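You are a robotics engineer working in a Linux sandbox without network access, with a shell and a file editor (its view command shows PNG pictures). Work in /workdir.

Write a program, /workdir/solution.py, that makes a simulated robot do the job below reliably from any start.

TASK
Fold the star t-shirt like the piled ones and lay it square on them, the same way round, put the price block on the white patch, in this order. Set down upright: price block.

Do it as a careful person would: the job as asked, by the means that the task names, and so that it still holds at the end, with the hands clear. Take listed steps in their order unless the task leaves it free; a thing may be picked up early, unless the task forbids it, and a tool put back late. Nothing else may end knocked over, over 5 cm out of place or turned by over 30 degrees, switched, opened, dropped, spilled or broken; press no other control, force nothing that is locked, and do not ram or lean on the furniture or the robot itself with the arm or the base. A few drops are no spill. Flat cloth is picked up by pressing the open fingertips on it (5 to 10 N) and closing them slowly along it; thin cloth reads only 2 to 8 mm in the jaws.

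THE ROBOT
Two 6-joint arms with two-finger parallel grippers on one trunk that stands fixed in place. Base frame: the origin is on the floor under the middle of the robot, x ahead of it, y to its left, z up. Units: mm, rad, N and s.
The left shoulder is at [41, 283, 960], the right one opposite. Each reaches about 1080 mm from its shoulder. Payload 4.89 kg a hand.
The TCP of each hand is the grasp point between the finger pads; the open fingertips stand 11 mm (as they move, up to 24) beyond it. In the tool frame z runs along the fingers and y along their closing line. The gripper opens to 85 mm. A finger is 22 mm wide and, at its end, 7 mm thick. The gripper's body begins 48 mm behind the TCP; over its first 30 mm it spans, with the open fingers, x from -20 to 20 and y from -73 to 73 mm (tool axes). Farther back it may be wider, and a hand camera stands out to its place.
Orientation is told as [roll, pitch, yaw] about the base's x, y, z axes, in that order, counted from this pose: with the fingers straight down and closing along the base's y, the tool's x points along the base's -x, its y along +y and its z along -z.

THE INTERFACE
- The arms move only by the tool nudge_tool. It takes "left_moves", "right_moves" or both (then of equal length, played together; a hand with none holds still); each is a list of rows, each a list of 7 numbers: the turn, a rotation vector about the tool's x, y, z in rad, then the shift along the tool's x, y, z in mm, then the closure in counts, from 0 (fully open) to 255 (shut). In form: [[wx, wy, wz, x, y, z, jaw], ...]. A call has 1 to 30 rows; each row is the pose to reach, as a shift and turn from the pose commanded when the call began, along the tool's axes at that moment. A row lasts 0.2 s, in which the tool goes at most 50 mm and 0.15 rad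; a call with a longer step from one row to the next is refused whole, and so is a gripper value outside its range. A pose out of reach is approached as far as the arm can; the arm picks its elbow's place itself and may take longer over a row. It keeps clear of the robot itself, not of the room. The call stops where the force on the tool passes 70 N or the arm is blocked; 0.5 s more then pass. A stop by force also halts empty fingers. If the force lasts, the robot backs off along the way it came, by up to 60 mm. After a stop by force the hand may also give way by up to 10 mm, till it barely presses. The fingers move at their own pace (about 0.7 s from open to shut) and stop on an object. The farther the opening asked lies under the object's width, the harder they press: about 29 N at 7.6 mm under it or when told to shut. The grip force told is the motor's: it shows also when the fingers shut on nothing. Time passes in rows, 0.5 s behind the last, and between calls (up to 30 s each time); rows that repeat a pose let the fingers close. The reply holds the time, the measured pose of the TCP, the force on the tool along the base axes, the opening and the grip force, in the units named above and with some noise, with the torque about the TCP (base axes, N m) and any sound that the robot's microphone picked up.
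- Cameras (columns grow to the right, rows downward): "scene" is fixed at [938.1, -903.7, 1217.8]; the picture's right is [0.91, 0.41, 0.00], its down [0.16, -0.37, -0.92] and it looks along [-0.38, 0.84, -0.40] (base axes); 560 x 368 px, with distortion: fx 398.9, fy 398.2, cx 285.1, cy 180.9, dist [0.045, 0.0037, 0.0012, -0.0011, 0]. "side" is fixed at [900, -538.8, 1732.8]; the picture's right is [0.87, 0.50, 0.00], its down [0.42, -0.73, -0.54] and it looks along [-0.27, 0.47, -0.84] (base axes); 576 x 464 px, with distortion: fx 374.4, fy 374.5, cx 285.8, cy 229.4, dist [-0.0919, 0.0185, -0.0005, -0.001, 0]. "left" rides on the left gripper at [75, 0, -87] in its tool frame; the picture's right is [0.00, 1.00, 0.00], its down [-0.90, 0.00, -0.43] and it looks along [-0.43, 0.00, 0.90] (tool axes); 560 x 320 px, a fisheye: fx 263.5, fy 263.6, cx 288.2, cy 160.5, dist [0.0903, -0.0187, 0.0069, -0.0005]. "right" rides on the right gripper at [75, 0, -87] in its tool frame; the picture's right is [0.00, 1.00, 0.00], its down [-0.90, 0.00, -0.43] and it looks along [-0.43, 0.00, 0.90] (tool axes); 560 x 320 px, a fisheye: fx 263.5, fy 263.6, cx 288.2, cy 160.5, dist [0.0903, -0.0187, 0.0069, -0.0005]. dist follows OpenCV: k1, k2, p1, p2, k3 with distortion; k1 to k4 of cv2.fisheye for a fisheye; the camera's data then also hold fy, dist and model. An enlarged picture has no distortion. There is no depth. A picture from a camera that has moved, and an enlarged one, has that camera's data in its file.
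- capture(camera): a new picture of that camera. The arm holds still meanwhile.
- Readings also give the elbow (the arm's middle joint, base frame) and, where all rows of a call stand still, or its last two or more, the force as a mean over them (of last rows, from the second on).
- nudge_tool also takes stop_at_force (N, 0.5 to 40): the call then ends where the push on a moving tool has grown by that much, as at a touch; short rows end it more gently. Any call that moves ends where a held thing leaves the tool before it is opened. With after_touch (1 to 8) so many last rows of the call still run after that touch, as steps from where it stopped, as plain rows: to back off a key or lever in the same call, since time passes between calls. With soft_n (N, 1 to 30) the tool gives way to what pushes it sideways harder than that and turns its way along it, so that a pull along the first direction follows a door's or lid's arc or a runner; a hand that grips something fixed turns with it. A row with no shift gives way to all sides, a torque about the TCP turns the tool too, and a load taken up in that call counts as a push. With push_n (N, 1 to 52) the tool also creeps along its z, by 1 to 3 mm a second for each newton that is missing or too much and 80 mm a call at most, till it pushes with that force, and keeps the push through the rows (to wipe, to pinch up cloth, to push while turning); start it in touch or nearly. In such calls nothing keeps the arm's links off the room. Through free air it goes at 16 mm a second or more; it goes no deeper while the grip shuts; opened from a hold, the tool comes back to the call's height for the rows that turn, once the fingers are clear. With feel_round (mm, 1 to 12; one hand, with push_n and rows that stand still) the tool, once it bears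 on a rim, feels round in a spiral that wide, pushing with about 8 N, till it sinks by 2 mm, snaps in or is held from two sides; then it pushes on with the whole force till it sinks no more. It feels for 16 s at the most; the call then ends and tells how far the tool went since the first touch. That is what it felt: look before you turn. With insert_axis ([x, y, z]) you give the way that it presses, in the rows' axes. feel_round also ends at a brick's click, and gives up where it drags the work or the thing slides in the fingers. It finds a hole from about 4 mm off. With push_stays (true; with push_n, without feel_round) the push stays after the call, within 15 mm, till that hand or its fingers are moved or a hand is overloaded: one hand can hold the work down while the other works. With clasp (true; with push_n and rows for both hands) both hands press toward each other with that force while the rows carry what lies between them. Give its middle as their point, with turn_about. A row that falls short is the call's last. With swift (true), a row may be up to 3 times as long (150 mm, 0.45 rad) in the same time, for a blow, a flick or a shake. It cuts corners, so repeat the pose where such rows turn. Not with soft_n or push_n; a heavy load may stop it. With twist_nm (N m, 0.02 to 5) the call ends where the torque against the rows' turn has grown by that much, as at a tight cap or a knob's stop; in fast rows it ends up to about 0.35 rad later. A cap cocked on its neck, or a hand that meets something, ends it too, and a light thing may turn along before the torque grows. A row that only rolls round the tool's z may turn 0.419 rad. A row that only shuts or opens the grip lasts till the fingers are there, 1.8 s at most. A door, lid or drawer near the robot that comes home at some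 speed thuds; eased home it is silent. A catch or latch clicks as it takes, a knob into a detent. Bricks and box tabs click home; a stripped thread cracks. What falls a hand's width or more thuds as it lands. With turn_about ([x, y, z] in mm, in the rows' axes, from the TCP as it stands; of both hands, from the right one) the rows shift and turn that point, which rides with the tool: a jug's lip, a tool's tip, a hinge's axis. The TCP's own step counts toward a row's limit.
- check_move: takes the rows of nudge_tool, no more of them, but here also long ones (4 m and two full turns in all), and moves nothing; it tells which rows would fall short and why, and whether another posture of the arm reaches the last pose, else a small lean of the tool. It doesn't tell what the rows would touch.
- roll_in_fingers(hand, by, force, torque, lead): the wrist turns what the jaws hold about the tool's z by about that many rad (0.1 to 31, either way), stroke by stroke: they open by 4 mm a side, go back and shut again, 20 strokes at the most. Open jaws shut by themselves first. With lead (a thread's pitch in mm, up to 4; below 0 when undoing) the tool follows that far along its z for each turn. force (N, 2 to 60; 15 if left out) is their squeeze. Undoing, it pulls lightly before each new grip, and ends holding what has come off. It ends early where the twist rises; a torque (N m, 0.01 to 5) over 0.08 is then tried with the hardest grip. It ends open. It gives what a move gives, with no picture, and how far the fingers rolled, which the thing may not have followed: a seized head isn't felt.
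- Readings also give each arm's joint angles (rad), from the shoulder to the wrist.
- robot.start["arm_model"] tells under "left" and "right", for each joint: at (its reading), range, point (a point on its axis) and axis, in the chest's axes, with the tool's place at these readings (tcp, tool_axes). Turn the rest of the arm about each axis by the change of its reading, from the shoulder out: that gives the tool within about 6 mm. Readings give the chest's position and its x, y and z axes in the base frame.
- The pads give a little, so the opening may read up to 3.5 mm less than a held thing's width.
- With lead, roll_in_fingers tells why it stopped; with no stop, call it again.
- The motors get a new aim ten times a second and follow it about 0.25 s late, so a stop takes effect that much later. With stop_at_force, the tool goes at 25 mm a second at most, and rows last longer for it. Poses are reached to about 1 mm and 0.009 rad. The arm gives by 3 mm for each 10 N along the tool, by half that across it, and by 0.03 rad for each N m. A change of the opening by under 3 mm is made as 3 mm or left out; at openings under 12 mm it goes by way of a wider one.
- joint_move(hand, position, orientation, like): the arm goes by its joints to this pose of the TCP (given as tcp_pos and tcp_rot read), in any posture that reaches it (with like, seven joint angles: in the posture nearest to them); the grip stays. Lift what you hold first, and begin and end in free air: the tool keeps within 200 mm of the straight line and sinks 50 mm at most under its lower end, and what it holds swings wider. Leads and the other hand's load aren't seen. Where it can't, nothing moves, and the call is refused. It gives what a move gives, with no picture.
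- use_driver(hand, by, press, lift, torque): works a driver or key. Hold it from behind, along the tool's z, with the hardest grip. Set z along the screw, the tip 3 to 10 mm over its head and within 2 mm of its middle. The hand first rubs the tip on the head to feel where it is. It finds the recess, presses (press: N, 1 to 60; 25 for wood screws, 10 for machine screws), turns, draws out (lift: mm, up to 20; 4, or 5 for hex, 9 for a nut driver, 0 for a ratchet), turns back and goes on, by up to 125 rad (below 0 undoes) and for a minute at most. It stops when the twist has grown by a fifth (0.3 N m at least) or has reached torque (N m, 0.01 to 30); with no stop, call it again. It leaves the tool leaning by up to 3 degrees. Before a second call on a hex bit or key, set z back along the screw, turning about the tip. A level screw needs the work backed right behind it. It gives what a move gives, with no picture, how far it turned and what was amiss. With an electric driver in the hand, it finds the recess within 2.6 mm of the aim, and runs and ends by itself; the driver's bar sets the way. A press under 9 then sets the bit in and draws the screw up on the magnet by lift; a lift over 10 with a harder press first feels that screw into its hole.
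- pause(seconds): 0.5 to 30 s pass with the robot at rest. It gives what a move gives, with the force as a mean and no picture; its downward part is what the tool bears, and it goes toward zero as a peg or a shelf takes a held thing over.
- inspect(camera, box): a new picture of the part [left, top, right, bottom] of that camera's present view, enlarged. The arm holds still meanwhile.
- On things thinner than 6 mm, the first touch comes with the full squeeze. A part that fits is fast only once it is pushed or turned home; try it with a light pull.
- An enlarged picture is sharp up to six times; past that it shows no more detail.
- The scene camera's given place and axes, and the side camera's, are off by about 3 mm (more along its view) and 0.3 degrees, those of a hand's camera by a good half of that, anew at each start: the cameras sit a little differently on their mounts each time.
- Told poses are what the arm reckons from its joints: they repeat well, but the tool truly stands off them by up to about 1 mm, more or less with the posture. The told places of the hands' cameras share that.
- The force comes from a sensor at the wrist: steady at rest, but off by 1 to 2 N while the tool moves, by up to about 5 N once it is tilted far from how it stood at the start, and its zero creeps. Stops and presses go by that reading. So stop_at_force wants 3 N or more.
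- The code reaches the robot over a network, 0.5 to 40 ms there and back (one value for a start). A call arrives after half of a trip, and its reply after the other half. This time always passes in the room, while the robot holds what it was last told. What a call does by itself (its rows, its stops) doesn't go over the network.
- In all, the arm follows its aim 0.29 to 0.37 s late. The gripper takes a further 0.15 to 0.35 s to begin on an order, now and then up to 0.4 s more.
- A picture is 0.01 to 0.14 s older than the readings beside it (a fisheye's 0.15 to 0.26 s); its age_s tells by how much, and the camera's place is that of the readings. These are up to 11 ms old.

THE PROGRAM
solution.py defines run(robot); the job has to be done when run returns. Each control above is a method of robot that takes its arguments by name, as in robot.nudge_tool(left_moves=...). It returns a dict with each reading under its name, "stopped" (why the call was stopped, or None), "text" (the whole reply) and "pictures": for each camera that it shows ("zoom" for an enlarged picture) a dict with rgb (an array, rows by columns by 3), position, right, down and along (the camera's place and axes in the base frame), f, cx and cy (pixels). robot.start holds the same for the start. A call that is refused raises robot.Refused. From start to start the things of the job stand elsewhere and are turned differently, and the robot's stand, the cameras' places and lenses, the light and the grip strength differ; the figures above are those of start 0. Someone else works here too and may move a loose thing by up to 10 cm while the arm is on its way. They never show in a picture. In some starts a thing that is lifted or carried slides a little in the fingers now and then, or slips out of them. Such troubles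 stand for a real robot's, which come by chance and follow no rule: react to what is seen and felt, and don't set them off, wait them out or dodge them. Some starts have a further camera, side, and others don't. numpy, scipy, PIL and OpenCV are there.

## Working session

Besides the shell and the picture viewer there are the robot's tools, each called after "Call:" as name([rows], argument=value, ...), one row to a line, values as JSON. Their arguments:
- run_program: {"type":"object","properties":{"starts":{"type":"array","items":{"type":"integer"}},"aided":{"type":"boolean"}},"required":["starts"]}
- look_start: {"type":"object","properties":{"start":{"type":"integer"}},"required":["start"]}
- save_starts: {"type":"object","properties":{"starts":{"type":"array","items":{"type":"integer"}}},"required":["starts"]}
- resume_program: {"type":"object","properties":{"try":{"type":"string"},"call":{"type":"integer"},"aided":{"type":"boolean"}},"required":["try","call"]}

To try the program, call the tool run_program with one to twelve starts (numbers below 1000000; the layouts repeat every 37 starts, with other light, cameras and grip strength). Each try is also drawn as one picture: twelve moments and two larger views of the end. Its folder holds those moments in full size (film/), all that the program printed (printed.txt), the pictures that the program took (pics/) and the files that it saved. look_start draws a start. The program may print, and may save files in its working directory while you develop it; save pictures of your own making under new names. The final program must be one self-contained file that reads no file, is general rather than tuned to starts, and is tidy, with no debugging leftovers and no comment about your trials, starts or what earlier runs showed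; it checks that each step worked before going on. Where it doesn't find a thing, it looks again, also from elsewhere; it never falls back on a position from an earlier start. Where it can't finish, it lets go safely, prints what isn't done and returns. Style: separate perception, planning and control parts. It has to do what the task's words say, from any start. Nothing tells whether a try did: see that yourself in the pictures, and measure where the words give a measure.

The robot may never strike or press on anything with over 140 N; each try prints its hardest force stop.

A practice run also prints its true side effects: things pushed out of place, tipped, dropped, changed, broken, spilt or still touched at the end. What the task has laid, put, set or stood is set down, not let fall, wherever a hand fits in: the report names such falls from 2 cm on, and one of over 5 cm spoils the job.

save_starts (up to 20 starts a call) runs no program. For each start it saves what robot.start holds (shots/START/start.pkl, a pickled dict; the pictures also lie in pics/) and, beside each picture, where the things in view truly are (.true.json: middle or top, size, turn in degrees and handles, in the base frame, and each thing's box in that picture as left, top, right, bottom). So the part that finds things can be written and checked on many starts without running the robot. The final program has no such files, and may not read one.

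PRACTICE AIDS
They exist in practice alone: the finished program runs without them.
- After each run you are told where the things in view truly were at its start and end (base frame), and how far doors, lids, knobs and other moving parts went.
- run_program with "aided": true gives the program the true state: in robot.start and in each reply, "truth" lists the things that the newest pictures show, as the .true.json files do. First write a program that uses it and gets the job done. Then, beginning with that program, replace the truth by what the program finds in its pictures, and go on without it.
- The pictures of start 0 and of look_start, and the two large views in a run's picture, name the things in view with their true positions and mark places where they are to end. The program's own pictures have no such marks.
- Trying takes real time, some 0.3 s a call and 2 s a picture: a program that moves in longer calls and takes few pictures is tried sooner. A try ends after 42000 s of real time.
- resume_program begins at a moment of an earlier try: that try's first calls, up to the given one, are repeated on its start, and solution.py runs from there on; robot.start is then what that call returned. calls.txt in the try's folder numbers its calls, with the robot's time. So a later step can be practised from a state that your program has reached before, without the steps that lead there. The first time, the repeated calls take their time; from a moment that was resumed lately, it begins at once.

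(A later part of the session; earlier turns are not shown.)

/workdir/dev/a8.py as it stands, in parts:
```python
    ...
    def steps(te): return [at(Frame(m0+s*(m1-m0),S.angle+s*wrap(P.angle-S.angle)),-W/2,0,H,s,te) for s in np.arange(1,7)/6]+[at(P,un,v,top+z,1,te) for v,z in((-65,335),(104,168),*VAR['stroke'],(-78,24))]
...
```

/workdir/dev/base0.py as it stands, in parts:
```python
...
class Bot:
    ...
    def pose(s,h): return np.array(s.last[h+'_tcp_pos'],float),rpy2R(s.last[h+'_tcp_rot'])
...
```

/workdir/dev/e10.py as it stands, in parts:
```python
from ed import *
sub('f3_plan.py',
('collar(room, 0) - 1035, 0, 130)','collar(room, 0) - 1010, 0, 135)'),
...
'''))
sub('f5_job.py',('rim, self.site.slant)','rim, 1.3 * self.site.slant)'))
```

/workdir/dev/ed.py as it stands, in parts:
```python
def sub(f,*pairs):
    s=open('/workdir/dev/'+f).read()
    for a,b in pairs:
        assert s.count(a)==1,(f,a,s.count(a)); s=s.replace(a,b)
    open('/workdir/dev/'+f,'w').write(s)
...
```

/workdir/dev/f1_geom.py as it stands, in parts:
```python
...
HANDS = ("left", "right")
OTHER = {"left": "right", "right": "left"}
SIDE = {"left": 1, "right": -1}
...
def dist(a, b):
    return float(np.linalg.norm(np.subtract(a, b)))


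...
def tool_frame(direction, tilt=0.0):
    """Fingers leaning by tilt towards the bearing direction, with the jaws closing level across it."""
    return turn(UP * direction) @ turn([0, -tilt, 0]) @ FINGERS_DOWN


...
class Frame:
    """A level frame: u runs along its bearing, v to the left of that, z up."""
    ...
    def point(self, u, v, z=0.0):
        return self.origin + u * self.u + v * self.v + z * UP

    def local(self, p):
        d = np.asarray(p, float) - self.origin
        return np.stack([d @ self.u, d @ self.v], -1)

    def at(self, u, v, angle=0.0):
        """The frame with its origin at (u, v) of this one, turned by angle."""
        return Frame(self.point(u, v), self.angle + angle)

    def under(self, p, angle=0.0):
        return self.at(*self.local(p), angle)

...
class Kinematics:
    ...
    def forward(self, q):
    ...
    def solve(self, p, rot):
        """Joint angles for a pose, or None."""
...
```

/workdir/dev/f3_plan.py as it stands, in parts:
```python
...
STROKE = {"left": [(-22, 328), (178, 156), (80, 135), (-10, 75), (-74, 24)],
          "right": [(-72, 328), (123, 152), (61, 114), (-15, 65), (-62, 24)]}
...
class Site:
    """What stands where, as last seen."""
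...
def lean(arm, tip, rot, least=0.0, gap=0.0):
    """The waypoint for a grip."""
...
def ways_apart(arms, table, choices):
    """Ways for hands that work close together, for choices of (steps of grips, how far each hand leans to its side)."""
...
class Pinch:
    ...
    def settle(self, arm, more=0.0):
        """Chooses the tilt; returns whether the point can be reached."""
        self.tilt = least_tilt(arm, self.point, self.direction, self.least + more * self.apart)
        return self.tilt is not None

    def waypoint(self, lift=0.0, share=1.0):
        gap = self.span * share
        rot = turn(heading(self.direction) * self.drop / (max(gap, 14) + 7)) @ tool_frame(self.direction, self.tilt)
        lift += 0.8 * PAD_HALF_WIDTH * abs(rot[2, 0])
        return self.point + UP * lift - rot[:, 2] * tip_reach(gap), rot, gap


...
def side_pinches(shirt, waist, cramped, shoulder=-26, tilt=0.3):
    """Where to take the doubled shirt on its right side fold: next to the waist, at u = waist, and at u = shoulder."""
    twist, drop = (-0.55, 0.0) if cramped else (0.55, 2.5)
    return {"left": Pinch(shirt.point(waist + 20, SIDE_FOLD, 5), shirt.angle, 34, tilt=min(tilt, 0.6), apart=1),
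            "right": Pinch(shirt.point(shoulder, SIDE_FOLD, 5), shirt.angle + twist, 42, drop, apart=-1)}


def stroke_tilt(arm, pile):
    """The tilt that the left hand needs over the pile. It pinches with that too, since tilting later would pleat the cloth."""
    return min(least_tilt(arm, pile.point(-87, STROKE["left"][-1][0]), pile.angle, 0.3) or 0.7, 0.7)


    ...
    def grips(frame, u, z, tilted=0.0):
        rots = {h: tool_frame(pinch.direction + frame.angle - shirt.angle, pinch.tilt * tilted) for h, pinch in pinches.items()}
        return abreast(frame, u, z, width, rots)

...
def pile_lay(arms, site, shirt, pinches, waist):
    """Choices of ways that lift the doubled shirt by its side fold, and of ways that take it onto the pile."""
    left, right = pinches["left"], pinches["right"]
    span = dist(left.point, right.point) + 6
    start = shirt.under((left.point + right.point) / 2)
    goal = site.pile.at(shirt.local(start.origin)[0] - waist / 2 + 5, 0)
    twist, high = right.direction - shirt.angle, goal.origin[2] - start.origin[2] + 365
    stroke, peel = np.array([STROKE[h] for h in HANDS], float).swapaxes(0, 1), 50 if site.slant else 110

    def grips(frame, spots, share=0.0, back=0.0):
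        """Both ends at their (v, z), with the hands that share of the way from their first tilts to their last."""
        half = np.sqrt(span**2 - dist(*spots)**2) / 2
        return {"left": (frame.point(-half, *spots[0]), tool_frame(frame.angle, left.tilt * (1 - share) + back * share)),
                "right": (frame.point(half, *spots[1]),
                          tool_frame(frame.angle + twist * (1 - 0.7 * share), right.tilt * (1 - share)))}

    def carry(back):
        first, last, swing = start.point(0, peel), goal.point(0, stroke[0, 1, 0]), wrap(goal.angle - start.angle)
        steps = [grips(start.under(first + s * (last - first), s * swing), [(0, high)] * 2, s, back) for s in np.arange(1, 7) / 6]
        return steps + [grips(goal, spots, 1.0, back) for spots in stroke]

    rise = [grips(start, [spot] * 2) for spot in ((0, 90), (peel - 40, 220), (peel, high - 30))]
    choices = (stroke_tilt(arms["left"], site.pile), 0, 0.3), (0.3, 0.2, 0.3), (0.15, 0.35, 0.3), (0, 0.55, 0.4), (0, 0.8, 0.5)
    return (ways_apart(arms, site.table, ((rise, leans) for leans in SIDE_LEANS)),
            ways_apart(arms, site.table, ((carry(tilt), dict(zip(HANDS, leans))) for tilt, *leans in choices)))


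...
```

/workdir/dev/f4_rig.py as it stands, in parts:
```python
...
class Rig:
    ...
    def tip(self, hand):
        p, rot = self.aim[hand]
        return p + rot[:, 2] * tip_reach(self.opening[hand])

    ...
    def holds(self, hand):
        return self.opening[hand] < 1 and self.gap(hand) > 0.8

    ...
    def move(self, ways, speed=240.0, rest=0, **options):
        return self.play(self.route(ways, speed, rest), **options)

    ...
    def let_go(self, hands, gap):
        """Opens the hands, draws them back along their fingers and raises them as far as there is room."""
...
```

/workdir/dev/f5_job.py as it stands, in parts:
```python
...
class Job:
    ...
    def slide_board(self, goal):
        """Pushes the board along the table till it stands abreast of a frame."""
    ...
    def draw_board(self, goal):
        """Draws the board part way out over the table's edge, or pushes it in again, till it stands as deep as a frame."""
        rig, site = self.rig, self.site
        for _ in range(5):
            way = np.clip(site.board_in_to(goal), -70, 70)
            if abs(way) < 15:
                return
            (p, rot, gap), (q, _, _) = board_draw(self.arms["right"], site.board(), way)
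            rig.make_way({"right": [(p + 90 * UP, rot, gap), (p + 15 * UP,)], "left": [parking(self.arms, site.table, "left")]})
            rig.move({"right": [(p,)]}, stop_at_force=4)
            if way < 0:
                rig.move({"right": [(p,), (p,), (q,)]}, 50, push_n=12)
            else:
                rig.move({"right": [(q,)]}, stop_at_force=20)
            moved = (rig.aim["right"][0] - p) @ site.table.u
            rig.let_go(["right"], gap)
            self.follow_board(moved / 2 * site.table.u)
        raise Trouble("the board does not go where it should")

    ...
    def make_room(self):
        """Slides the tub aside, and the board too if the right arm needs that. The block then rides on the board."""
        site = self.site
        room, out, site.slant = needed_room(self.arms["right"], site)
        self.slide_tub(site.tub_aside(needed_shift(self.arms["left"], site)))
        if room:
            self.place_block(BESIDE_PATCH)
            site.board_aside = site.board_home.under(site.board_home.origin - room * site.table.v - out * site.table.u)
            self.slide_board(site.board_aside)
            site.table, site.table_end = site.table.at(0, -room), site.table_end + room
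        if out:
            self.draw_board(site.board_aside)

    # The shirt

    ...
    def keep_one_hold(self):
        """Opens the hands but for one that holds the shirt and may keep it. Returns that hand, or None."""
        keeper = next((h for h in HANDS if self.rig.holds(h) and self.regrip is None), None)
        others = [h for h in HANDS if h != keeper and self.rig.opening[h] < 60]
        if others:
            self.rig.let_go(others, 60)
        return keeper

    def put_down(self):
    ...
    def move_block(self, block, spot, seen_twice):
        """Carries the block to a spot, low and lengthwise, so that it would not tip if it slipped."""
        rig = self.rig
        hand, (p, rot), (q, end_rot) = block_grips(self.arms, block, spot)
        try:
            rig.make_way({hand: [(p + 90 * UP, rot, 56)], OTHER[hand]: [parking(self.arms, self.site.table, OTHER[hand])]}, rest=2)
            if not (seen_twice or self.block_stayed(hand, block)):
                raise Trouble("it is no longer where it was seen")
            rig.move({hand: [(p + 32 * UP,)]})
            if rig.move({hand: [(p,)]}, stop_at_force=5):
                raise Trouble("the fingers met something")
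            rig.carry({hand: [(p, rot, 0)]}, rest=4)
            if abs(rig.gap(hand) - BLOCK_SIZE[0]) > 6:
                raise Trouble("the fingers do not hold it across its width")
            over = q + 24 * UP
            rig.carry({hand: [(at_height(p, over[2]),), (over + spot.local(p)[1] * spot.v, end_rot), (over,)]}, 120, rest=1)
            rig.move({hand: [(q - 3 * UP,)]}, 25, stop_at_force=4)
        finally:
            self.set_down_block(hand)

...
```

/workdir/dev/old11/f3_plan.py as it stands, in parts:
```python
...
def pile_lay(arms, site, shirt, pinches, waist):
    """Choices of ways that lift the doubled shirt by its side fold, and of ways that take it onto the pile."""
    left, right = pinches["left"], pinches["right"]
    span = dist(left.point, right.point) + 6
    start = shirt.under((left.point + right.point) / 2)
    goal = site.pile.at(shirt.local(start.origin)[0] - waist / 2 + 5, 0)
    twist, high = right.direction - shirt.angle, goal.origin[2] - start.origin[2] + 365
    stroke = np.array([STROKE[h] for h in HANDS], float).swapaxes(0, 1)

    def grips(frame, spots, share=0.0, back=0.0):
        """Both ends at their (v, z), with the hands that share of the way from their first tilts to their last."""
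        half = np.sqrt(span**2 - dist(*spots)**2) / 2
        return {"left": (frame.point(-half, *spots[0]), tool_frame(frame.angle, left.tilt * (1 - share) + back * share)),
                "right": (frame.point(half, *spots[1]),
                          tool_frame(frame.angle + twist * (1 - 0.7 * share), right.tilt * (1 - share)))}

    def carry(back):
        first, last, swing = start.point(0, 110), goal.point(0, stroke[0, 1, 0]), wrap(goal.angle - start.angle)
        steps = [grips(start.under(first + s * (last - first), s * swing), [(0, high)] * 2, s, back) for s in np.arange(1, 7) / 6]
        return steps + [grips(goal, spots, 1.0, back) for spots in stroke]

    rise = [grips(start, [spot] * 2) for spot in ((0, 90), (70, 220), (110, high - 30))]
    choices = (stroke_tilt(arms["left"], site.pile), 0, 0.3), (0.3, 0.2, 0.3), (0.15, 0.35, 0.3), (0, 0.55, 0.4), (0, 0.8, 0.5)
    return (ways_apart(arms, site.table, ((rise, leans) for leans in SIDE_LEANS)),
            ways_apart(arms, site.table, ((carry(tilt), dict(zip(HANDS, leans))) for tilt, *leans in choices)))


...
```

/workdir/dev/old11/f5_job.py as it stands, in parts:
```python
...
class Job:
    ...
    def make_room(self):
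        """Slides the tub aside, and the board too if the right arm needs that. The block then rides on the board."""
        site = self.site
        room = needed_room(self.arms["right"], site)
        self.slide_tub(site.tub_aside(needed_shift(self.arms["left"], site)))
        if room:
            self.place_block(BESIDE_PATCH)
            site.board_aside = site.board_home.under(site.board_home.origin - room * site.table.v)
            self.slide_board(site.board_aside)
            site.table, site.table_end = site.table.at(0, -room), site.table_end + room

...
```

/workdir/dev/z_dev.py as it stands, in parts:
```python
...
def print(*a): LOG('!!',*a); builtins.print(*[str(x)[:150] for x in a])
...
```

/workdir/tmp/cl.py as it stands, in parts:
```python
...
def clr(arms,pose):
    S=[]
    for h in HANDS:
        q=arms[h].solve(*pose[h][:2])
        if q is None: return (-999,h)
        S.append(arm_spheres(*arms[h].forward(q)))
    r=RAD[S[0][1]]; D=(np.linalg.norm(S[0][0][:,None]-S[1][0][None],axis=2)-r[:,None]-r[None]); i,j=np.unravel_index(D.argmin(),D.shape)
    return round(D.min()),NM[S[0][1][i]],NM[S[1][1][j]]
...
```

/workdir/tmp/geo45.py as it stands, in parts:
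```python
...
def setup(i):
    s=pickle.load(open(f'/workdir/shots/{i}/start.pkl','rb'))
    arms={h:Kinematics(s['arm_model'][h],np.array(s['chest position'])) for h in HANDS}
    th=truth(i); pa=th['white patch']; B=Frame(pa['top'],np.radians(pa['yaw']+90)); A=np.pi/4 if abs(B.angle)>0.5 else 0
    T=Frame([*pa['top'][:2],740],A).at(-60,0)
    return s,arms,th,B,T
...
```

```bash
cd /workdir; cat dev/clear.py; cat tmp/geo45.py | head -30; grep -n "t=269.9\|t=276.1\|t=267.7\|t=273.2" runs/052_start3880/log.txt; cat dev/z_dev.py | head -60; ls runs/052_start3880
```

```text
def arm_spheres(t,R,pts,ax):
    z=R[:,2]; w=t-242*z; off=pts[1]-pts[0]
    def seg(a,b,n): return [a+(b-a)*s for s in np.linspace(0,1,n)]
    groups=[[t-10*z,t+R@[0,30,-40],t+R@[0,-30,-40]],seg(t-60*z,t-142*z,3),seg(t-170*z,w-10*z,3),[t+R@[75,0,-87]],seg(w,pts[4],3)[1:],[pts[4]+unit(pts[4]-w)*40],
            seg(pts[4],pts[3],3)[1:],seg(pts[3],pts[2],8)[1:],seg(pts[1],pts[2]+off,8)]
    return np.array([p for g in groups for p in g]),np.array([i for i,g in enumerate(groups) for p in g])
import numpy as np, json, glob, pickle
exec(''.join(open(f'/workdir/dev/{f}.py').read() for f in 'f1_geom f2_see f3_plan f4_rig f5_job'.split()))
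def truth(i):
    th={}
    for f in glob.glob(f'/workdir/shots/{i%37}/pics/*.true.json'):
        for t in json.load(open(f))['things']: th[t['name']]=t
    return th
def setup(i):
    s=pickle.load(open(f'/workdir/shots/{i}/start.pkl','rb'))
    arms={h:Kinematics(s['arm_model'][h],np.array(s['chest position'])) for h in HANDS}
    th=truth(i); pa=th['white patch']; B=Frame(pa['top'],np.radians(pa['yaw']+90)); A=np.pi/4 if abs(B.angle)>0.5 else 0
    T=Frame([*pa['top'][:2],740],A).at(-60,0)
    return s,arms,th,B,T
if __name__=='__main__':
  for i in range(37):
    s,arms,th,B,T=setup(i)
    print(i,round(np.degrees(T.angle)),'L',T.local(arms['left'].base).round(),'R',T.local(arms['right'].base).round(),'blk',T.local(np.array(th['price block']['centre'])).round(),'shirt',T.local(np.array(th['blue star t-shirt']['centre'])).round(), 'board',round(np.degrees(B.angle-T.angle)))
  s,arms,th,B,T=setup(8)
  arm=arms['right']
  for z in (0,50,100,200,300,400,500,620):
    out=[]
    for tilt in (0,0.3,0.6,0.8,1.0,1.2,1.4,1.57):
        r=700
        while r<1300:
            tip=at_height(arm.base+r*heading(0.9),740+z); rot=tool_frame(0.9,tilt)
            if not arm.reaches(tip-rot[:,2]*24,rot): break
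            r+=5
        out.append(r-5)
    print(z,out)
143:   t=267.7 r=1519 n=19 l:[673, 159, 1171] F[0.8, 2.2, -0.2] gap 3.9 r:[795, 246, 1166] F[0.3, -1.6, -1.1] gap 4.4  
144:   t=269.9 r=1544 n=8 l:[735, 90, 1175] F[-25.3, -1.5, 2.8] gap 3.9 r:[824, 206, 1164] F[25.7, 1.8, -5.0] gap 4.4  
145:   t=273.2 r=1582 n=13 l:[526, 220, 963] F[1.3, 1.5, -0.3] gap 3.9 r:[662, 309, 959] F[-0.3, -0.8, -0.3] gap 4.4  
146:   t=276.1 r=1619 n=11 l:[737, 89, 829] F[-14.6, -1.0, 0.5] gap 3.6 r:[820, 214, 832] F[15.2, 2.9, 1.5] gap 4.4  


# ---- development hooks ----
import time, pickle, os, traceback, builtins
_log=open('log.txt','w',buffering=1); _T0=time.time(); _N=[0]; _J=[None]
def LOG(*a): _log.write(' '.join(str(np.round(x,1).tolist() if isinstance(x,np.ndarray) else round(float(x),2) if isinstance(x,float) else x) for x in a)+'\n')
def print(*a): LOG('!!',*a); builtins.print(*[str(x)[:150] for x in a])
def START(): return int(os.getcwd().split('start')[-1].split('_')[0])
def SAVE(tag,**kw):
    os.makedirs('d',exist_ok=True); _N[0]+=1
    def pack(x):
        if isinstance(x,dict): return {k:(cv2.imencode('.png',v)[1].tobytes() if k=='rgb' else pack(v)) for k,v in x.items()}
        if isinstance(x,(list,tuple)): return [pack(v) for v in x]
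        if isinstance(x,Frame): return {'origin':x.origin,'angle':x.angle}
        return x
    pickle.dump(pack(kw),open(f'd/{_N[0]:03d}_{tag}.pkl','wb'))
def STAR(rig): return next((t for t in rig.state.get('truth') or [] if 'star' in t['name']),None)
def _wrap(owner,name,after=None,before=None):
    f=owner[name] if isinstance(owner,dict) else getattr(owner,name)
    def g(*a,**k):
        if before: before(*a,**k)
        r=f(*a,**k)
        if after:
            try: after(r,*a,**k)
            except Exception: LOG('hook',name,traceback.format_exc()[-200:])
        return r
    owner.__setitem__(name,g) if isinstance(owner,dict) else setattr(owner,name,g)
def _trace(s,rig,control,**k):
    if control=='nudge_tool':
        hs=[h for h in HANDS if h+'_moves' in k]
        LOG(f"   t={s['t']} r={time.time()-_T0:.0f} n={len(k[hs[0]+'_moves'])}",*[f"{h[0]}:{np.round(s[h+'_tcp_pos']).astype(int).tolist()} F{s[h+'_wrist_force']} gap {s[h+'_finger_gap']}" for h in hs],(s['stopped'] or '')[:90],s['text'][max(0,s['text'].find('short')-100):][:250] if 'short' in s.get('text','') else '')
    if control=='check_move' and 'short' in s['text']: LOG('   check',s['text'][:160])
    if control=='inspect': rig.ZOOM=s['pictures']['zoom']
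    if control=='capture': rig.WHOLE=s['pictures'][k['camera']]; rig.TRUTH=s.get('truth')
_wrap(Rig,'_call',_trace)
_STAGE=['']
def _stage(n):
    def b(job,*a,**k): _STAGE[0]=n; _J[0]=job; LOG('==',n)
    _wrap(Job,n,before=b)
for _n in 'survey make_room slide_board draw_board put_down return_tub pick_up take_corners lay_askew lay_flat double_up lay_on_pile smooth place_block withdraw'.split(): _stage(_n)
def _looked(view,job,hand,frame,ur,vr,z=0.0,step=1.5,swing=0.0):
    rig=job.rig; T=job.site.table; SAVE(_STAGE[0],pic=rig.ZOOM,frame=frame,ur=ur,vr=vr,z=z,step=step,truth=rig.TRUTH,T=T)
    t=STAR(rig)
    if t and _STAGE[0] in('lay_flat','double_up','lay_on_pile'): LOG('   truth',np.round(T.local(np.array(t['own_corners']+[t['neck']]))).astype(int).tolist(),t['lies_open'],'top',t['top_z']-740)
_wrap(Job,'look',_looked)
def _fr(F): return None if F is None else (np.round(F.origin).astype(int).tolist(),round(float(np.degrees(F.angle)),1))
def _sought(r,job,what,*a): LOG('seek',what,_fr(r) if isinstance(r,Frame) else [_fr(x) if isinstance(x,Frame) else np.round(x).tolist() if np.size(x)<3 else '' for x in r] if isinstance(r,tuple) else r if isinstance(r,float) else '')
_wrap(Job,'seek',_sought)
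_wrap(Rig,'feel_height',lambda r,*a:LOG('height',r))
_G=globals()
_wrap(_G,'find_board',lambda r,pics:(SAVE('board',pics=pics),LOG('board',r and (_fr(r[0]),round(r[1])))))
def _tip(r,pics,top,floor,slant):
    if len(pics)==3 or r is None:
        rig=_J[0].rig; t=STAR(rig); SAVE('hang',pics=pics,top=top,truth=t,tip=r)
        if r is None: return LOG('TIP none')
        if t: oc=np.array(t['own_corners']); i=int(np.linalg.norm(oc-r,axis=1).argmin()); LOG('TIP',i,r-oc[i],round(dist(top,r)),(top[2]-oc[:,2]))
        else: LOG('TIP ?',round(dist(top,r)))
_wrap(_G,'lowest_tip',_tip)
_wrap(Silhouette,'fit',lambda r,*a:LOG('fit',float(r[1]),_fr(r[0])))
_wrap(_G,'waist_pinches',lambda r,T,S,rim,tw:LOG('flat hem',rim[np.abs(rim[:,1])<60,0].min(),[S.local(p.point) for p in r.values()]))
calls.txt
d
film
film.png
log.txt
pics
printed.txt
solution.py
```

```bash
cd /workdir; for f in runs/04[0-9]_*/log.txt runs/03[6-9]_*/log.txt runs/050_*/log.txt; do awk -v f=$f '/^==/{st=$2} st=="lay_on_pile" && /^   t=/ && /short/ {print f, substr($0,1,60), substr($0,index($0,"short")-40,90)}' $f; done 2>/dev/null | head; echo ---; python3 - <<'E'
import glob,re
for f in sorted(glob.glob('/workdir/runs/0[345]*/log.txt')):
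    st=''
    for l in open(f):
        if l.startswith('=='): st=l.split()[1]
        if st in('lay_on_pile','double_up','take_corners','lay_flat','lay_askew') and l.startswith('   t='):
            F=[eval(x) for x in re.findall(r'F(\[.*?\])',l)]
            if any((a[0]**2+a[1]**2)**.5>11 for a in F): print(f[14:30],st,l[:150].strip())
E
```

```text
---
052_start3880/lo lay_on_pile t=269.9 r=1544 n=8 l:[735, 90, 1175] F[-25.3, -1.5, 2.8] gap 3.9 r:[824, 206, 1164] F[25.7, 1.8, -5.0] gap 4.4
052_start3880/lo lay_on_pile t=276.1 r=1619 n=11 l:[737, 89, 829] F[-14.6, -1.0, 0.5] gap 3.6 r:[820, 214, 832] F[15.2, 2.9, 1.5] gap 4.4
```

```bash
cd /workdir; ls runs/0[345]*/log.txt | wc -l; cd dev; cat ed.py; cat > e11.py <<'E'
from ed import *
sub('f5_job.py',
('''            site.board_aside = site.board_home.under(site.board_home.origin - room * site.table.v - out * site.table.u)
            self.slide_board(site.board_aside)
''','''            site.board_aside = site.board_home.under(site.board_home.origin - room * site.table.v)
            self.slide_board(site.board_aside)
'''),
('''        if out:
            self.draw_board(site.board_aside)
''','''        if out:
            site.board_aside = site.board_aside.at(-out, 0)
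            self.draw_board(site.board_aside)
'''),
('''            moved = (rig.aim["right"][0] - p) @ site.table.u
            rig.let_go(["right"], gap)
''','''            moved = (rig.aim["right"][0] - p) @ site.table.u
            rig.let_go(["right"], gap + 14)
'''),
('''        keeper = next((h for h in HANDS if self.rig.holds(h) and self.regrip is None), None)
        others = [h for h in HANDS if h != keeper and self.rig.opening[h] < 60]
        if others:
            self.rig.let_go(others, 60)
        return keeper
''','''        rig = self.rig
        keeper = next((h for h in HANDS if rig.holds(h) and self.regrip is None), None)
        others = [h for h in HANDS if h != keeper and rig.opening[h] < 60]
        if others:
            rig.let_go(others, 60)
        if keeper and dist(*map(rig.tip, HANDS)) < 260:
            free = OTHER[keeper]
            aside = rig.tip(free) + 200 * SIDE[free] * self.site.table.v
            rig.move({free: [lean(self.arms[free], aside, rig.aim[free][1], gap=60)]})
        return keeper
'''))
sub('f3_plan.py',
('''        return steps + [grips(goal, spots, 1.0, back) for spots in stroke]
''','''        return steps + [grips(goal, spots, 1.0, back) for spots in stroke] + steps[-1:]
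'''))
E
python3 e11.py; cat v2.py v.py; ./build.sh f1_geom.py f2_see.py f3_plan.py f4_rig.py f5_job.py z_dev.py v2.py; cd ..; python3 dev/fake2.py 8 32 0
```

```text
42
def sub(f,*pairs):
    s=open('/workdir/dev/'+f).read()
    for a,b in pairs:
        assert s.count(a)==1,(f,a,s.count(a)); s=s.replace(a,b)
    open('/workdir/dev/'+f,'w').write(s)
def between(f,a,b):
    s=open('/workdir/dev/'+f).read(); return s[s.index(a):s.index(b)]
PASSES=3
RUN='032'; MID=False; FINISH=True
VARIANTS={k:(STROKE['left'],STROKE['right']) for k in 'abc'}
built
8 t 310.0 cpu 14 bad 2 [(135.0, 'near', 14), (170.0, 'near', 14)] ['push -150 0.2 l 76.0', 'draw -70 0.15', 'draw -68 0.15', "{'right': 0.34}", "{'left': 0.3, 'right': 0.38}", 'fold [186.0, 290.0] 0.0', "{'left': 0.3, 'right': 0.79}", "{'left': 0.55, 'right': 1.02}", 'draw 70 0.15', 'draw 57 0.15', 'push 150 0.15 l 76.0'] [] 
32 t 307.1 cpu 12 bad 4 [(133.4, 'near', 14), (164.5, 'near', 13), (167.6, 'near', 11)] ['push -150 0.2 l 76.0', 'draw -70 0.15', 'draw -38 0.15', "{'right': 0.28}", "{'left': 0.0, 'right': 0.05}", 'fold [186.0, 260.0] 0.0', "{'left': 0.3, 'right': 0.5}", "{'left': 0.55, 'right': 0.96}", 'draw 70 0.15', 'draw 30 0.15', 'push 150 0.1 l 76.0'] [] 
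0 t 223.0 cpu 5 bad 0 [] ["{'right': 0.2}", "{'left': 0.0, 'right': 0.0}", 'fold [186.0, 440.0] 0.0', "{'left': 0.45, 'right': 0.25}", "{'left': 0.73, 'right': 0.42}"] [] 
```

```bash
cd /workdir; cat > tmp/fine.py <<'E'
exec(open('/workdir/tmp/cl.py').read().split("if __name__=='__main__':\n  for i in (8,32)")[0])
def box(x,y,z0,z1,r=8):
    return [(a,b,c,r) for a in np.linspace(-x+r,x-r,max(2,int(x/6))) for b in np.linspace(-y+r,y-r,max(2,int(y/6))) for c in np.arange(z0,z1-1,-10)]
PARTS={'tip':box(11,9,16,-20),'fing':box(18,35,-25,-45),'link':box(20,60,-55,-80),'base':box(36,42,-90,-150),'cam':[(75+a*0.9+c*0.43,b,-87+a*0.43-c*0.9,8) for a in(-13,0,13) for b in(-13,0,13) for c in (8,20)]+[(50,0,-125,8),(65,0,-115,8)]}
def cloud(arm,p,rot):
    q=arm.solve(p,rot); t,R,pts,ax=arm.forward(q); out=[];nm=[]
    for k,v in PARTS.items():
        v=np.array(v,float); out+=[(*(t+R@x[:3]),x[3]) for x in v]; nm+=[k]*len(v)
    z=R[:,2]; w=t-242*z
    for k,a,b,r in (('flange',t-170*z,w-15*z,40),('w23',w,pts[4],42),('w12',pts[4],pts[3],45),('fore',pts[3],pts[2],45)):
        for s in np.linspace(0,1,12): out.append((*(a+(b-a)*s),r)); nm.append(k)
    return np.array(out),nm
def fine(arms,pose):
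    (A,a),(B,b)=[cloud(arms[h],*pose[h][:2]) for h in HANDS]
    D=np.linalg.norm(A[:,None,:3]-B[None,:,:3],axis=2)-A[:,None,3]-B[None,:,3]; i,j=np.unravel_index(D.argmin(),D.shape)
    return round(D.min()),a[i],b[j]
def plan(i,pile,shirt,cramped):
    s,arms,th,B,T=setup(i); site=Site(); site.table=T; site.slant=0.45*cramped
    site.pile=Frame(T.point(pile[0],pile[1],50),T.angle+pile[2]); sh=T.at(shirt[0],shirt[1],-np.pi/2)
    pin=side_pinches(sh,-223,cramped,-44,stroke_tilt(arms['left'],site.pile))
    for h in HANDS: pin[h].settle(arms[h])
    rise,carry=pile_lay(arms,site,sh,pin,-223)
    print(i,'pile',pile,'pinch tilts',[round(p.tilt,2) for p in pin.values()],fine(arms,{h:pin[h].waypoint() for h in HANDS}))
    for name,ch in (('rise',rise),('carry',carry)):
        for ways in ch:
            ks=range(len(ways['left'])) if name=='rise' else (1,3,4,5,6,7,10)
            print('  ',name,' | '.join('%d %s-%s/%d'%(*fine(arms,{h:ways[h][k] for h in HANDS}),clr(arms,{h:ways[h][k] for h in HANDS})[0]) for k in ks),' tilt',[round(float(np.arccos(-ways[h][ks[min(3,len(ks)-1)]][1][2,2])),2) for h in HANDS])
if __name__=='__main__':
    s,arms,th,B,T=setup(32); p=T.local(np.array([729,197,790.])); print(p)
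    plan(32,(*p,0.27),(190,85),True)
    plan(32,(130,-150,0),(190,85),True)
    plan(8,(95,-150,0),(190,85),True)
    plan(0,(229,0,0),(190,220),False)
E
python3 tmp/fine.py
```

```text
[ 114.44722215 -139.30003589]
32 pile (np.float64(114.44722215136417), np.float64(-139.30003589374985), 0.27) pinch tilts [np.float64(0.3), np.float64(-0.1)] (73, 'base', 'cam')
   rise 82 base-cam/121 | 88 base-cam/125 | 99 base-cam/137  tilt [0.3, 0.62]
   rise 144 base-cam/160 | 149 base-cam/141 | 151 tip-tip/153  tilt [0.6, 0.67]
   rise 153 tip-tip/173 | 154 tip-tip/165 | 155 tip-tip/167  tilt [0.85, 0.76]
   rise 157 tip-tip/182 | 157 tip-tip/183 | 158 tip-tip/185  tilt [1.1, 0.83]
   carry 71 link-cam/102 | 7 fing-cam/45 | -18 base-w23/-6 | -68 flange-flange/-48 | -47 base-w23/-35 | 10 flange-w12/1 | -79 flange-w12/-42  tilt [0.3, 0.86]
   carry 86 link-cam/113 | 14 fing-cam/50 | -1 tip-cam/18 | -48 cam-w12/-40 | -23 base-w23/-20 | 25 link-cam/38 | -69 flange-w12/-58  tilt [0.31, 0.86]
   carry 95 link-cam/119 | 16 fing-cam/52 | -1 tip-cam/30 | -50 cam-w12/-43 | -6 cam-w12/0 | 24 link-cam/64 | -35 flange-w12/-26  tilt [0.34, 0.86]
   carry 119 fing-cam/142 | 37 fing-cam/65 | 7 tip-cam/42 | -15 link-flange/3 | 16 link-base/48 | 48 link-cam/75 | -13 fing-cam/19  tilt [0.55, 0.89]
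   carry 143 tip-cam/164 | 52 tip-cam/84 | 20 tip-cam/58 | 1 link-base/32 | 44 link-link/78 | 76 fing-cam/98 | 0 fing-cam/30  tilt [0.8, 0.95]
32 pile (130, -150, 0) pinch tilts [np.float64(0.3), np.float64(-0.1)] (73, 'base', 'cam')
   rise 82 base-cam/121 | 88 base-cam/125 | 99 base-cam/137  tilt [0.3, 0.62]
   rise 144 base-cam/160 | 149 base-cam/141 | 151 tip-tip/153  tilt [0.6, 0.67]
   rise 153 tip-tip/173 | 154 tip-tip/165 | 155 tip-tip/167  tilt [0.85, 0.76]
   rise 157 tip-tip/182 | 157 tip-tip/183 | 158 tip-tip/185  tilt [1.1, 0.83]
   carry 82 base-cam/112 | 19 fing-cam/53 | 9 fing-cam/34 | -44 base-w23/-31 | -3 base-w12/16 | 19 link-cam/51 | -50 flange-w12/-51  tilt [0.3, 0.85]
   carry 97 link-cam/124 | 26 fing-cam/62 | 13 fing-cam/41 | -21 base-w23/-12 | 21 base-w12/38 | 32 link-cam/68 | -19 base-w12/-19  tilt [0.36, 0.85]
   carry 105 link-cam/130 | 29 fing-cam/65 | 14 fing-cam/43 | -7 link-flange/4 | 25 link-base/54 | 39 link-cam/70 | 4 base-w12/14  tilt [0.38, 0.85]
   carry 129 fing-cam/152 | 49 fing-cam/81 | 26 tip-cam/56 | -2 link-base/38 | 45 link-base/78 | 65 fing-cam/88 | 3 fing-cam/35  tilt [0.55, 0.92]
   carry 152 tip-cam/170 | 71 tip-cam/99 | 39 tip-cam/73 | 17 tip-cam/54 | 63 tip-cam/95 | 89 fing-cam/114 | 19 fing-cam/51  tilt [0.8, 0.98]
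8 pile (95, -150, 0) pinch tilts [np.float64(0.3), np.float64(-0.4)] (110, 'base', 'cam')
   rise 118 base-cam/152 | 123 base-cam/156 | 139 base-cam/160  tilt [0.3, 0.88]
   rise 153 tip-tip/170 | 153 tip-tip/170 | 154 tip-tip/174  tilt [0.6, 1.0]
   rise 156 tip-tip/180 | 156 tip-tip/181 | 157 tip-tip/184  tilt [0.85, 1.1]
   carry 112 link-cam/137 | 27 fing-cam/62 | 12 fing-cam/41 | -36 base-w23/-21 | 11 base-w12/25 | 20 link-cam/58 | -52 flange-w12/-43  tilt [0.3, 0.87]
   carry 128 link-cam/149 | 37 fing-cam/72 | 17 tip-cam/46 | -12 base-w23/-1 | 22 link-base/46 | 34 link-cam/67 | -19 base-w12/-9  tilt [0.36, 0.87]
   carry 136 fing-cam/156 | 42 fing-cam/76 | 18 tip-cam/47 | -4 tip-cam/14 | 23 link-base/58 | 43 link-cam/71 | 6 base-w12/17  tilt [0.38, 0.87]
0 pile (229, 0, 0) pinch tilts [np.float64(0.4), np.float64(0.0)] (76, 'base', 'cam')
   rise 80 base-cam/118 | 80 base-cam/118 | 105 base-cam/137  tilt [0.4, 0.3]
   rise 138 fing-cam/158 | 138 fing-cam/158 | 151 fing-cam/165  tilt [0.7, 0.35]
   rise 154 tip-tip/173 | 154 tip-tip/173 | 154 tip-tip/174  tilt [0.95, 0.41]
   rise 157 tip-tip/182 | 157 tip-tip/182 | 157 tip-tip/182  tilt [1.2, 0.53]
   carry 113 base-cam/143 | 81 base-cam/111 | 69 link-cam/99 | 71 fing-cam/53 | 74 link-cam/85 | 79 link-cam/114 | 72 base-cam/68  tilt [0.69, 0.39]
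   carry 127 link-cam/152 | 86 link-cam/116 | 64 link-cam/97 | 67 link-cam/97 | 74 link-cam/108 | 79 link-cam/115 | 61 base-cam/75  tilt [0.65, 0.39]
   carry 135 link-cam/158 | 88 link-cam/118 | 62 link-cam/96 | 63 link-cam/94 | 77 link-cam/110 | 78 link-cam/114 | 52 base-cam/86  tilt [0.67, 0.39]
   carry 152 tip-tip/168 | 107 link-cam/134 | 77 link-cam/107 | 71 link-cam/97 | 97 link-cam/125 | 95 link-cam/126 | 54 link-cam/89  tilt [0.75, 0.47]
   carry 154 tip-tip/176 | 133 fing-cam/158 | 106 fing-cam/131 | 78 fing-cam/103 | 118 link-link/134 | 125 link-cam/141 | 73 link-cam/103  tilt [0.84, 0.57]
```

```bash
cd /workdir; cat > tmp/fine2.py <<'E'
exec(open('/workdir/tmp/fine.py').read().split("if __name__=='__main__':\n    s,arms")[0])
import itertools
S={i:setup(i) for i in (8,32)}
def way(i,pu,pa,back,ll,rl,tw,ltw=0,high=365):
    s,arms,th,B,T=S[i]; goal=Frame(T.point(pu,-150,50),T.angle+pa).at(-7,0); span=165
    st=np.array([STROKE[h] for h in HANDS],float).swapaxes(0,1)
    def grips(spots):
        half=np.sqrt(span**2-dist(*spots)**2)/2
        return {'left':(goal.point(-half,*spots[0]),tool_frame(goal.angle+ltw,back)),'right':(goal.point(half,*spots[1]),tool_frame(goal.angle+tw))}
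    steps=[grips([(-72,high)]*2)]+[grips(x) for x in st[[0,1,4]]]
    w=next(ways_apart(arms,T,[(steps,{'left':ll,'right':rl})]),None)
    if w is None: return None
    return [fine(arms,{h:w[h][k] for h in HANDS})[0] for k in range(4)],[round(float(np.arccos(-w['right'][k][1][2,2])),2) for k in (0,3)]
for back,ll,rl,tw in itertools.product((0,0.3),(0.55,0.8),(0,0.2,0.35),(-0.165,0.165)):
    print(back,ll,rl,tw,way(8,94,0,back,ll,rl,tw),way(32,122,0,back,ll,rl,tw),flush=True)
E
python3 tmp/fine2.py
```

```text
0 0.55 0 -0.165 ([-33, -1, 19, -14], [0.8, 0.45]) ([-36, 4, 20, -12], [0.75, 0.4])
0 0.55 0 0.165 ([-33, -3, 39, -14], [0.8, 0.45]) ([-36, 0, 43, -12], [0.75, 0.4])
0 0.55 0.2 -0.165 ([-10, 23, 43, 1], [0.85, 0.48]) ([-8, 25, 39, 3], [0.8, 0.42])
0 0.55 0.2 0.165 ([-11, 28, 59, 8], [0.85, 0.48]) ([-10, 27, 66, 11], [0.8, 0.42])
0 0.55 0.35 -0.165 ([-5, 42, 61, 0], [0.92, 0.58]) ([-5, 40, 60, 4], [0.86, 0.53])
0 0.55 0.35 0.165 ([2, 49, 71, 20], [0.92, 0.58]) ([-1, 47, 73, 21], [0.86, 0.53])
0 0.8 0 -0.165 ([-8, 14, 33, 1], [0.8, 0.45]) ([-6, 17, 33, 3], [0.75, 0.4])
0 0.8 0 0.165 ([-9, 19, 56, 4], [0.8, 0.45]) ([-4, 19, 59, 7], [0.75, 0.4])
0 0.8 0.2 -0.165 ([-9, 35, 57, 4], [0.85, 0.48]) ([-4, 37, 58, 5], [0.8, 0.42])
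0 0.8 0.2 0.165 ([1, 51, 75, 19], [0.85, 0.48]) ([-1, 49, 81, 24], [0.8, 0.42])
0 0.8 0.35 -0.165 ([1, 49, 74, 9], [0.92, 0.58]) ([1, 49, 73, 14], [0.86, 0.53])
0 0.8 0.35 0.165 ([22, 58, 85, 32], [0.92, 0.58]) ([21, 59, 86, 33], [0.86, 0.53])
0.3 0.55 0 -0.165 ([-36, 5, 25, -14], [0.8, 0.45]) ([-44, -3, 26, -10], [0.75, 0.4])
0.3 0.55 0 0.165 ([-36, 5, 52, -14], [0.8, 0.45]) ([-44, -3, 52, -10], [0.75, 0.4])
0.3 0.55 0.2 -0.165 ([-4, 34, 47, 18], [0.85, 0.48]) ([-8, 32, 48, 23], [0.8, 0.42])
0.3 0.55 0.2 0.165 ([0, 36, 75, 20], [0.85, 0.48]) ([-8, 32, 75, 23], [0.8, 0.42])
0.3 0.55 0.35 -0.165 ([0, 48, 65, 14], [0.92, 0.58]) ([0, 48, 65, 20], [0.86, 0.53])
0.3 0.55 0.35 0.165 ([14, 57, 91, 28], [0.92, 0.58]) ([12, 56, 91, 30], [0.86, 0.53])
0.3 0.8 0 -0.165 ([-13, 14, 38, 17], [0.8, 0.45]) ([-19, 18, 39, 23], [0.75, 0.4])
0.3 0.8 0 0.165 ([-13, 24, 66, 17], [0.8, 0.45]) ([-19, 18, 66, 24], [0.75, 0.4])
0.3 0.8 0.2 -0.165 ([-4, 36, 61, 21], [0.85, 0.48]) ([0, 38, 64, 27], [0.8, 0.42])
0.3 0.8 0.2 0.165 ([12, 57, 85, 28], [0.85, 0.48]) ([12, 52, 89, 33], [0.8, 0.42])
0.3 0.8 0.35 -0.165 ([2, 50, 79, 20], [0.92, 0.58]) ([2, 50, 78, 24], [0.86, 0.53])
0.3 0.8 0.35 0.165 ([31, 69, 98, 39], [0.92, 0.58]) ([29, 71, 100, 41], [0.86, 0.53])
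```

```bash
cd /workdir/dev; cat > e12.py <<'E'
from ed import *
sub('f3_plan.py',
('''    stroke, peel = np.array([STROKE[h] for h in HANDS], float).swapaxes(0, 1), 50 if site.slant else 110
''','''    stroke = np.array([STROKE[h] for h in HANDS], float).swapaxes(0, 1)
    peel, skew = (50, 50) if site.slant else (110, 0)
'''),
('''        steps = [grips(start.under(first + s * (last - first), s * swing), [(0, high)] * 2, s, back) for s in np.arange(1, 7) / 6]
''','''        steps = [grips(start.under(first + s * (last - first), s * swing), [(s * skew, high), (0, high)], s, back)
                 for s in np.arange(1, 7) / 6]
'''),
('''(0, 0.55, 0.4), (0, 0.8, 0.5)
''','''(0, 0.55, 0.4), (0, 0.8, 0.5)
    if site.slant:  # the right hand lies almost level, and its camera needs room too
        choices = (0.3, 0.55, 0.2), (0.3, 0.8, 0.2), (0.3, 0.55, 0.35), (0.3, 0.8, 0.35), (0.3, 0.8, 0.1)
'''))
E
python3 e12.py; ./build.sh f1_geom.py f2_see.py f3_plan.py f4_rig.py f5_job.py z_dev.py v2.py; cd ..; sed -i 's/^    plan(32,(\*p,0.27).*$//; s/^    plan(0,.*$//' tmp/fine.py; python3 tmp/fine.py | grep -v rise; python3 dev/fake2.py 8 32
```

```text
built
[ 114.44722215 -139.30003589]
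32 pile (130, -150, 0) pinch tilts [np.float64(0.3), np.float64(-0.1)] (73, 'base', 'cam')
   carry 113 fing-cam/137 | 52 fing-cam/85 | 40 fing-cam/70 | 26 link-base/42 | 31 link-w12/44 | 48 fing-cam/76 | 17 base-w12/20  tilt [0.62, 0.8]
   carry 125 tip-cam/147 | 65 tip-cam/92 | 43 tip-cam/76 | 31 tip-cam/53 | 34 tip-cam/55 | 61 fing-cam/90 | 20 fing-cam/51  tilt [0.84, 0.8]
   carry 134 fing-cam/156 | 73 fing-cam/102 | 57 tip-cam/86 | 44 link-base/61 | 46 tip-cam/62 | 65 fing-cam/91 | 14 fing-cam/44  tilt [0.62, 0.86]
   carry 145 tip-cam/166 | 83 tip-cam/111 | 59 tip-cam/92 | 46 tip-cam/74 | 48 tip-cam/75 | 78 fing-cam/105 | 18 fing-cam/55  tilt [0.84, 0.86]
   carry 111 fing-cam/134 | 52 fing-cam/81 | 32 tip-cam/65 | 19 tip-cam/39 | 28 tip-cam/45 | 50 fing-cam/81 | 19 fing-cam/40  tilt [0.84, 0.79]
8 pile (95, -150, 0) pinch tilts [np.float64(0.3), np.float64(-0.4)] (110, 'base', 'cam')
   carry 144 fing-cam/164 | 67 fing-cam/96 | 44 tip-cam/74 | 24 link-base/47 | 34 tip-cam/49 | 47 fing-cam/76 | 18 fing-cam/27  tilt [0.62, 0.85]
   carry 151 tip-cam/172 | 73 tip-cam/102 | 46 tip-cam/80 | 31 tip-cam/58 | 36 tip-cam/61 | 61 fing-cam/90 | 21 fing-cam/52  tilt [0.84, 0.85]
   carry 153 tip-tip/172 | 88 fing-cam/115 | 61 tip-cam/92 | 47 tip-cam/67 | 48 tip-cam/68 | 65 fing-cam/91 | 14 fing-cam/50  tilt [0.62, 0.88]
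   carry 154 tip-tip/177 | 90 tip-cam/120 | 63 tip-cam/97 | 49 tip-cam/81 | 50 tip-cam/82 | 79 fing-cam/105 | 20 fing-cam/56  tilt [0.84, 0.88]
   carry 138 tip-cam/160 | 60 tip-cam/90 | 34 tip-cam/69 | 21 tip-cam/45 | 25 tip-cam/47 | 49 fing-cam/80 | 19 fing-cam/47  tilt [0.84, 0.8]
8 t 309.0 cpu 10 bad 6 [(135.0, 'near', 14), (170.0, 'near', 14), (200.8, 'near', 13)] ['push -150 0.2 l 76.0', 'draw -70 0.15', 'draw -68 0.15', "{'right': 0.34}", "{'left': 0.3, 'right': 0.38}", 'fold [186.0, 290.0] 0.0', "{'left': 0.3, 'right': 0.79}", "{'left': 0.61, 'right': 0.9}", 'draw 70 0.15', 'draw 57 0.15', 'push 150 0.15 l 76.0'] [] 
32 t 306.5 cpu 9 bad 10 [(133.4, 'near', 14), (164.5, 'near', 13), (167.6, 'near', 11)] ['push -150 0.2 l 76.0', 'draw -70 0.15', 'draw -38 0.15', "{'right': 0.28}", "{'left': 0.0, 'right': 0.05}", 'fold [186.0, 260.0] 0.0', "{'left': 0.3, 'right': 0.5}", "{'left': 0.62, 'right': 0.84}", 'draw 70 0.15', 'draw 30 0.15', 'push 150 0.1 l 76.0'] [] 
```

```bash
cd /workdir/dev; echo "PASSES=2" > v2.py; ./build.sh f1_geom.py f2_see.py f3_plan.py f4_rig.py f5_job.py z_dev.py v2.py; df -h /workdir | tail -1
```

```text
built
/dev/vda        252G  5.6G   76G   7% /
```

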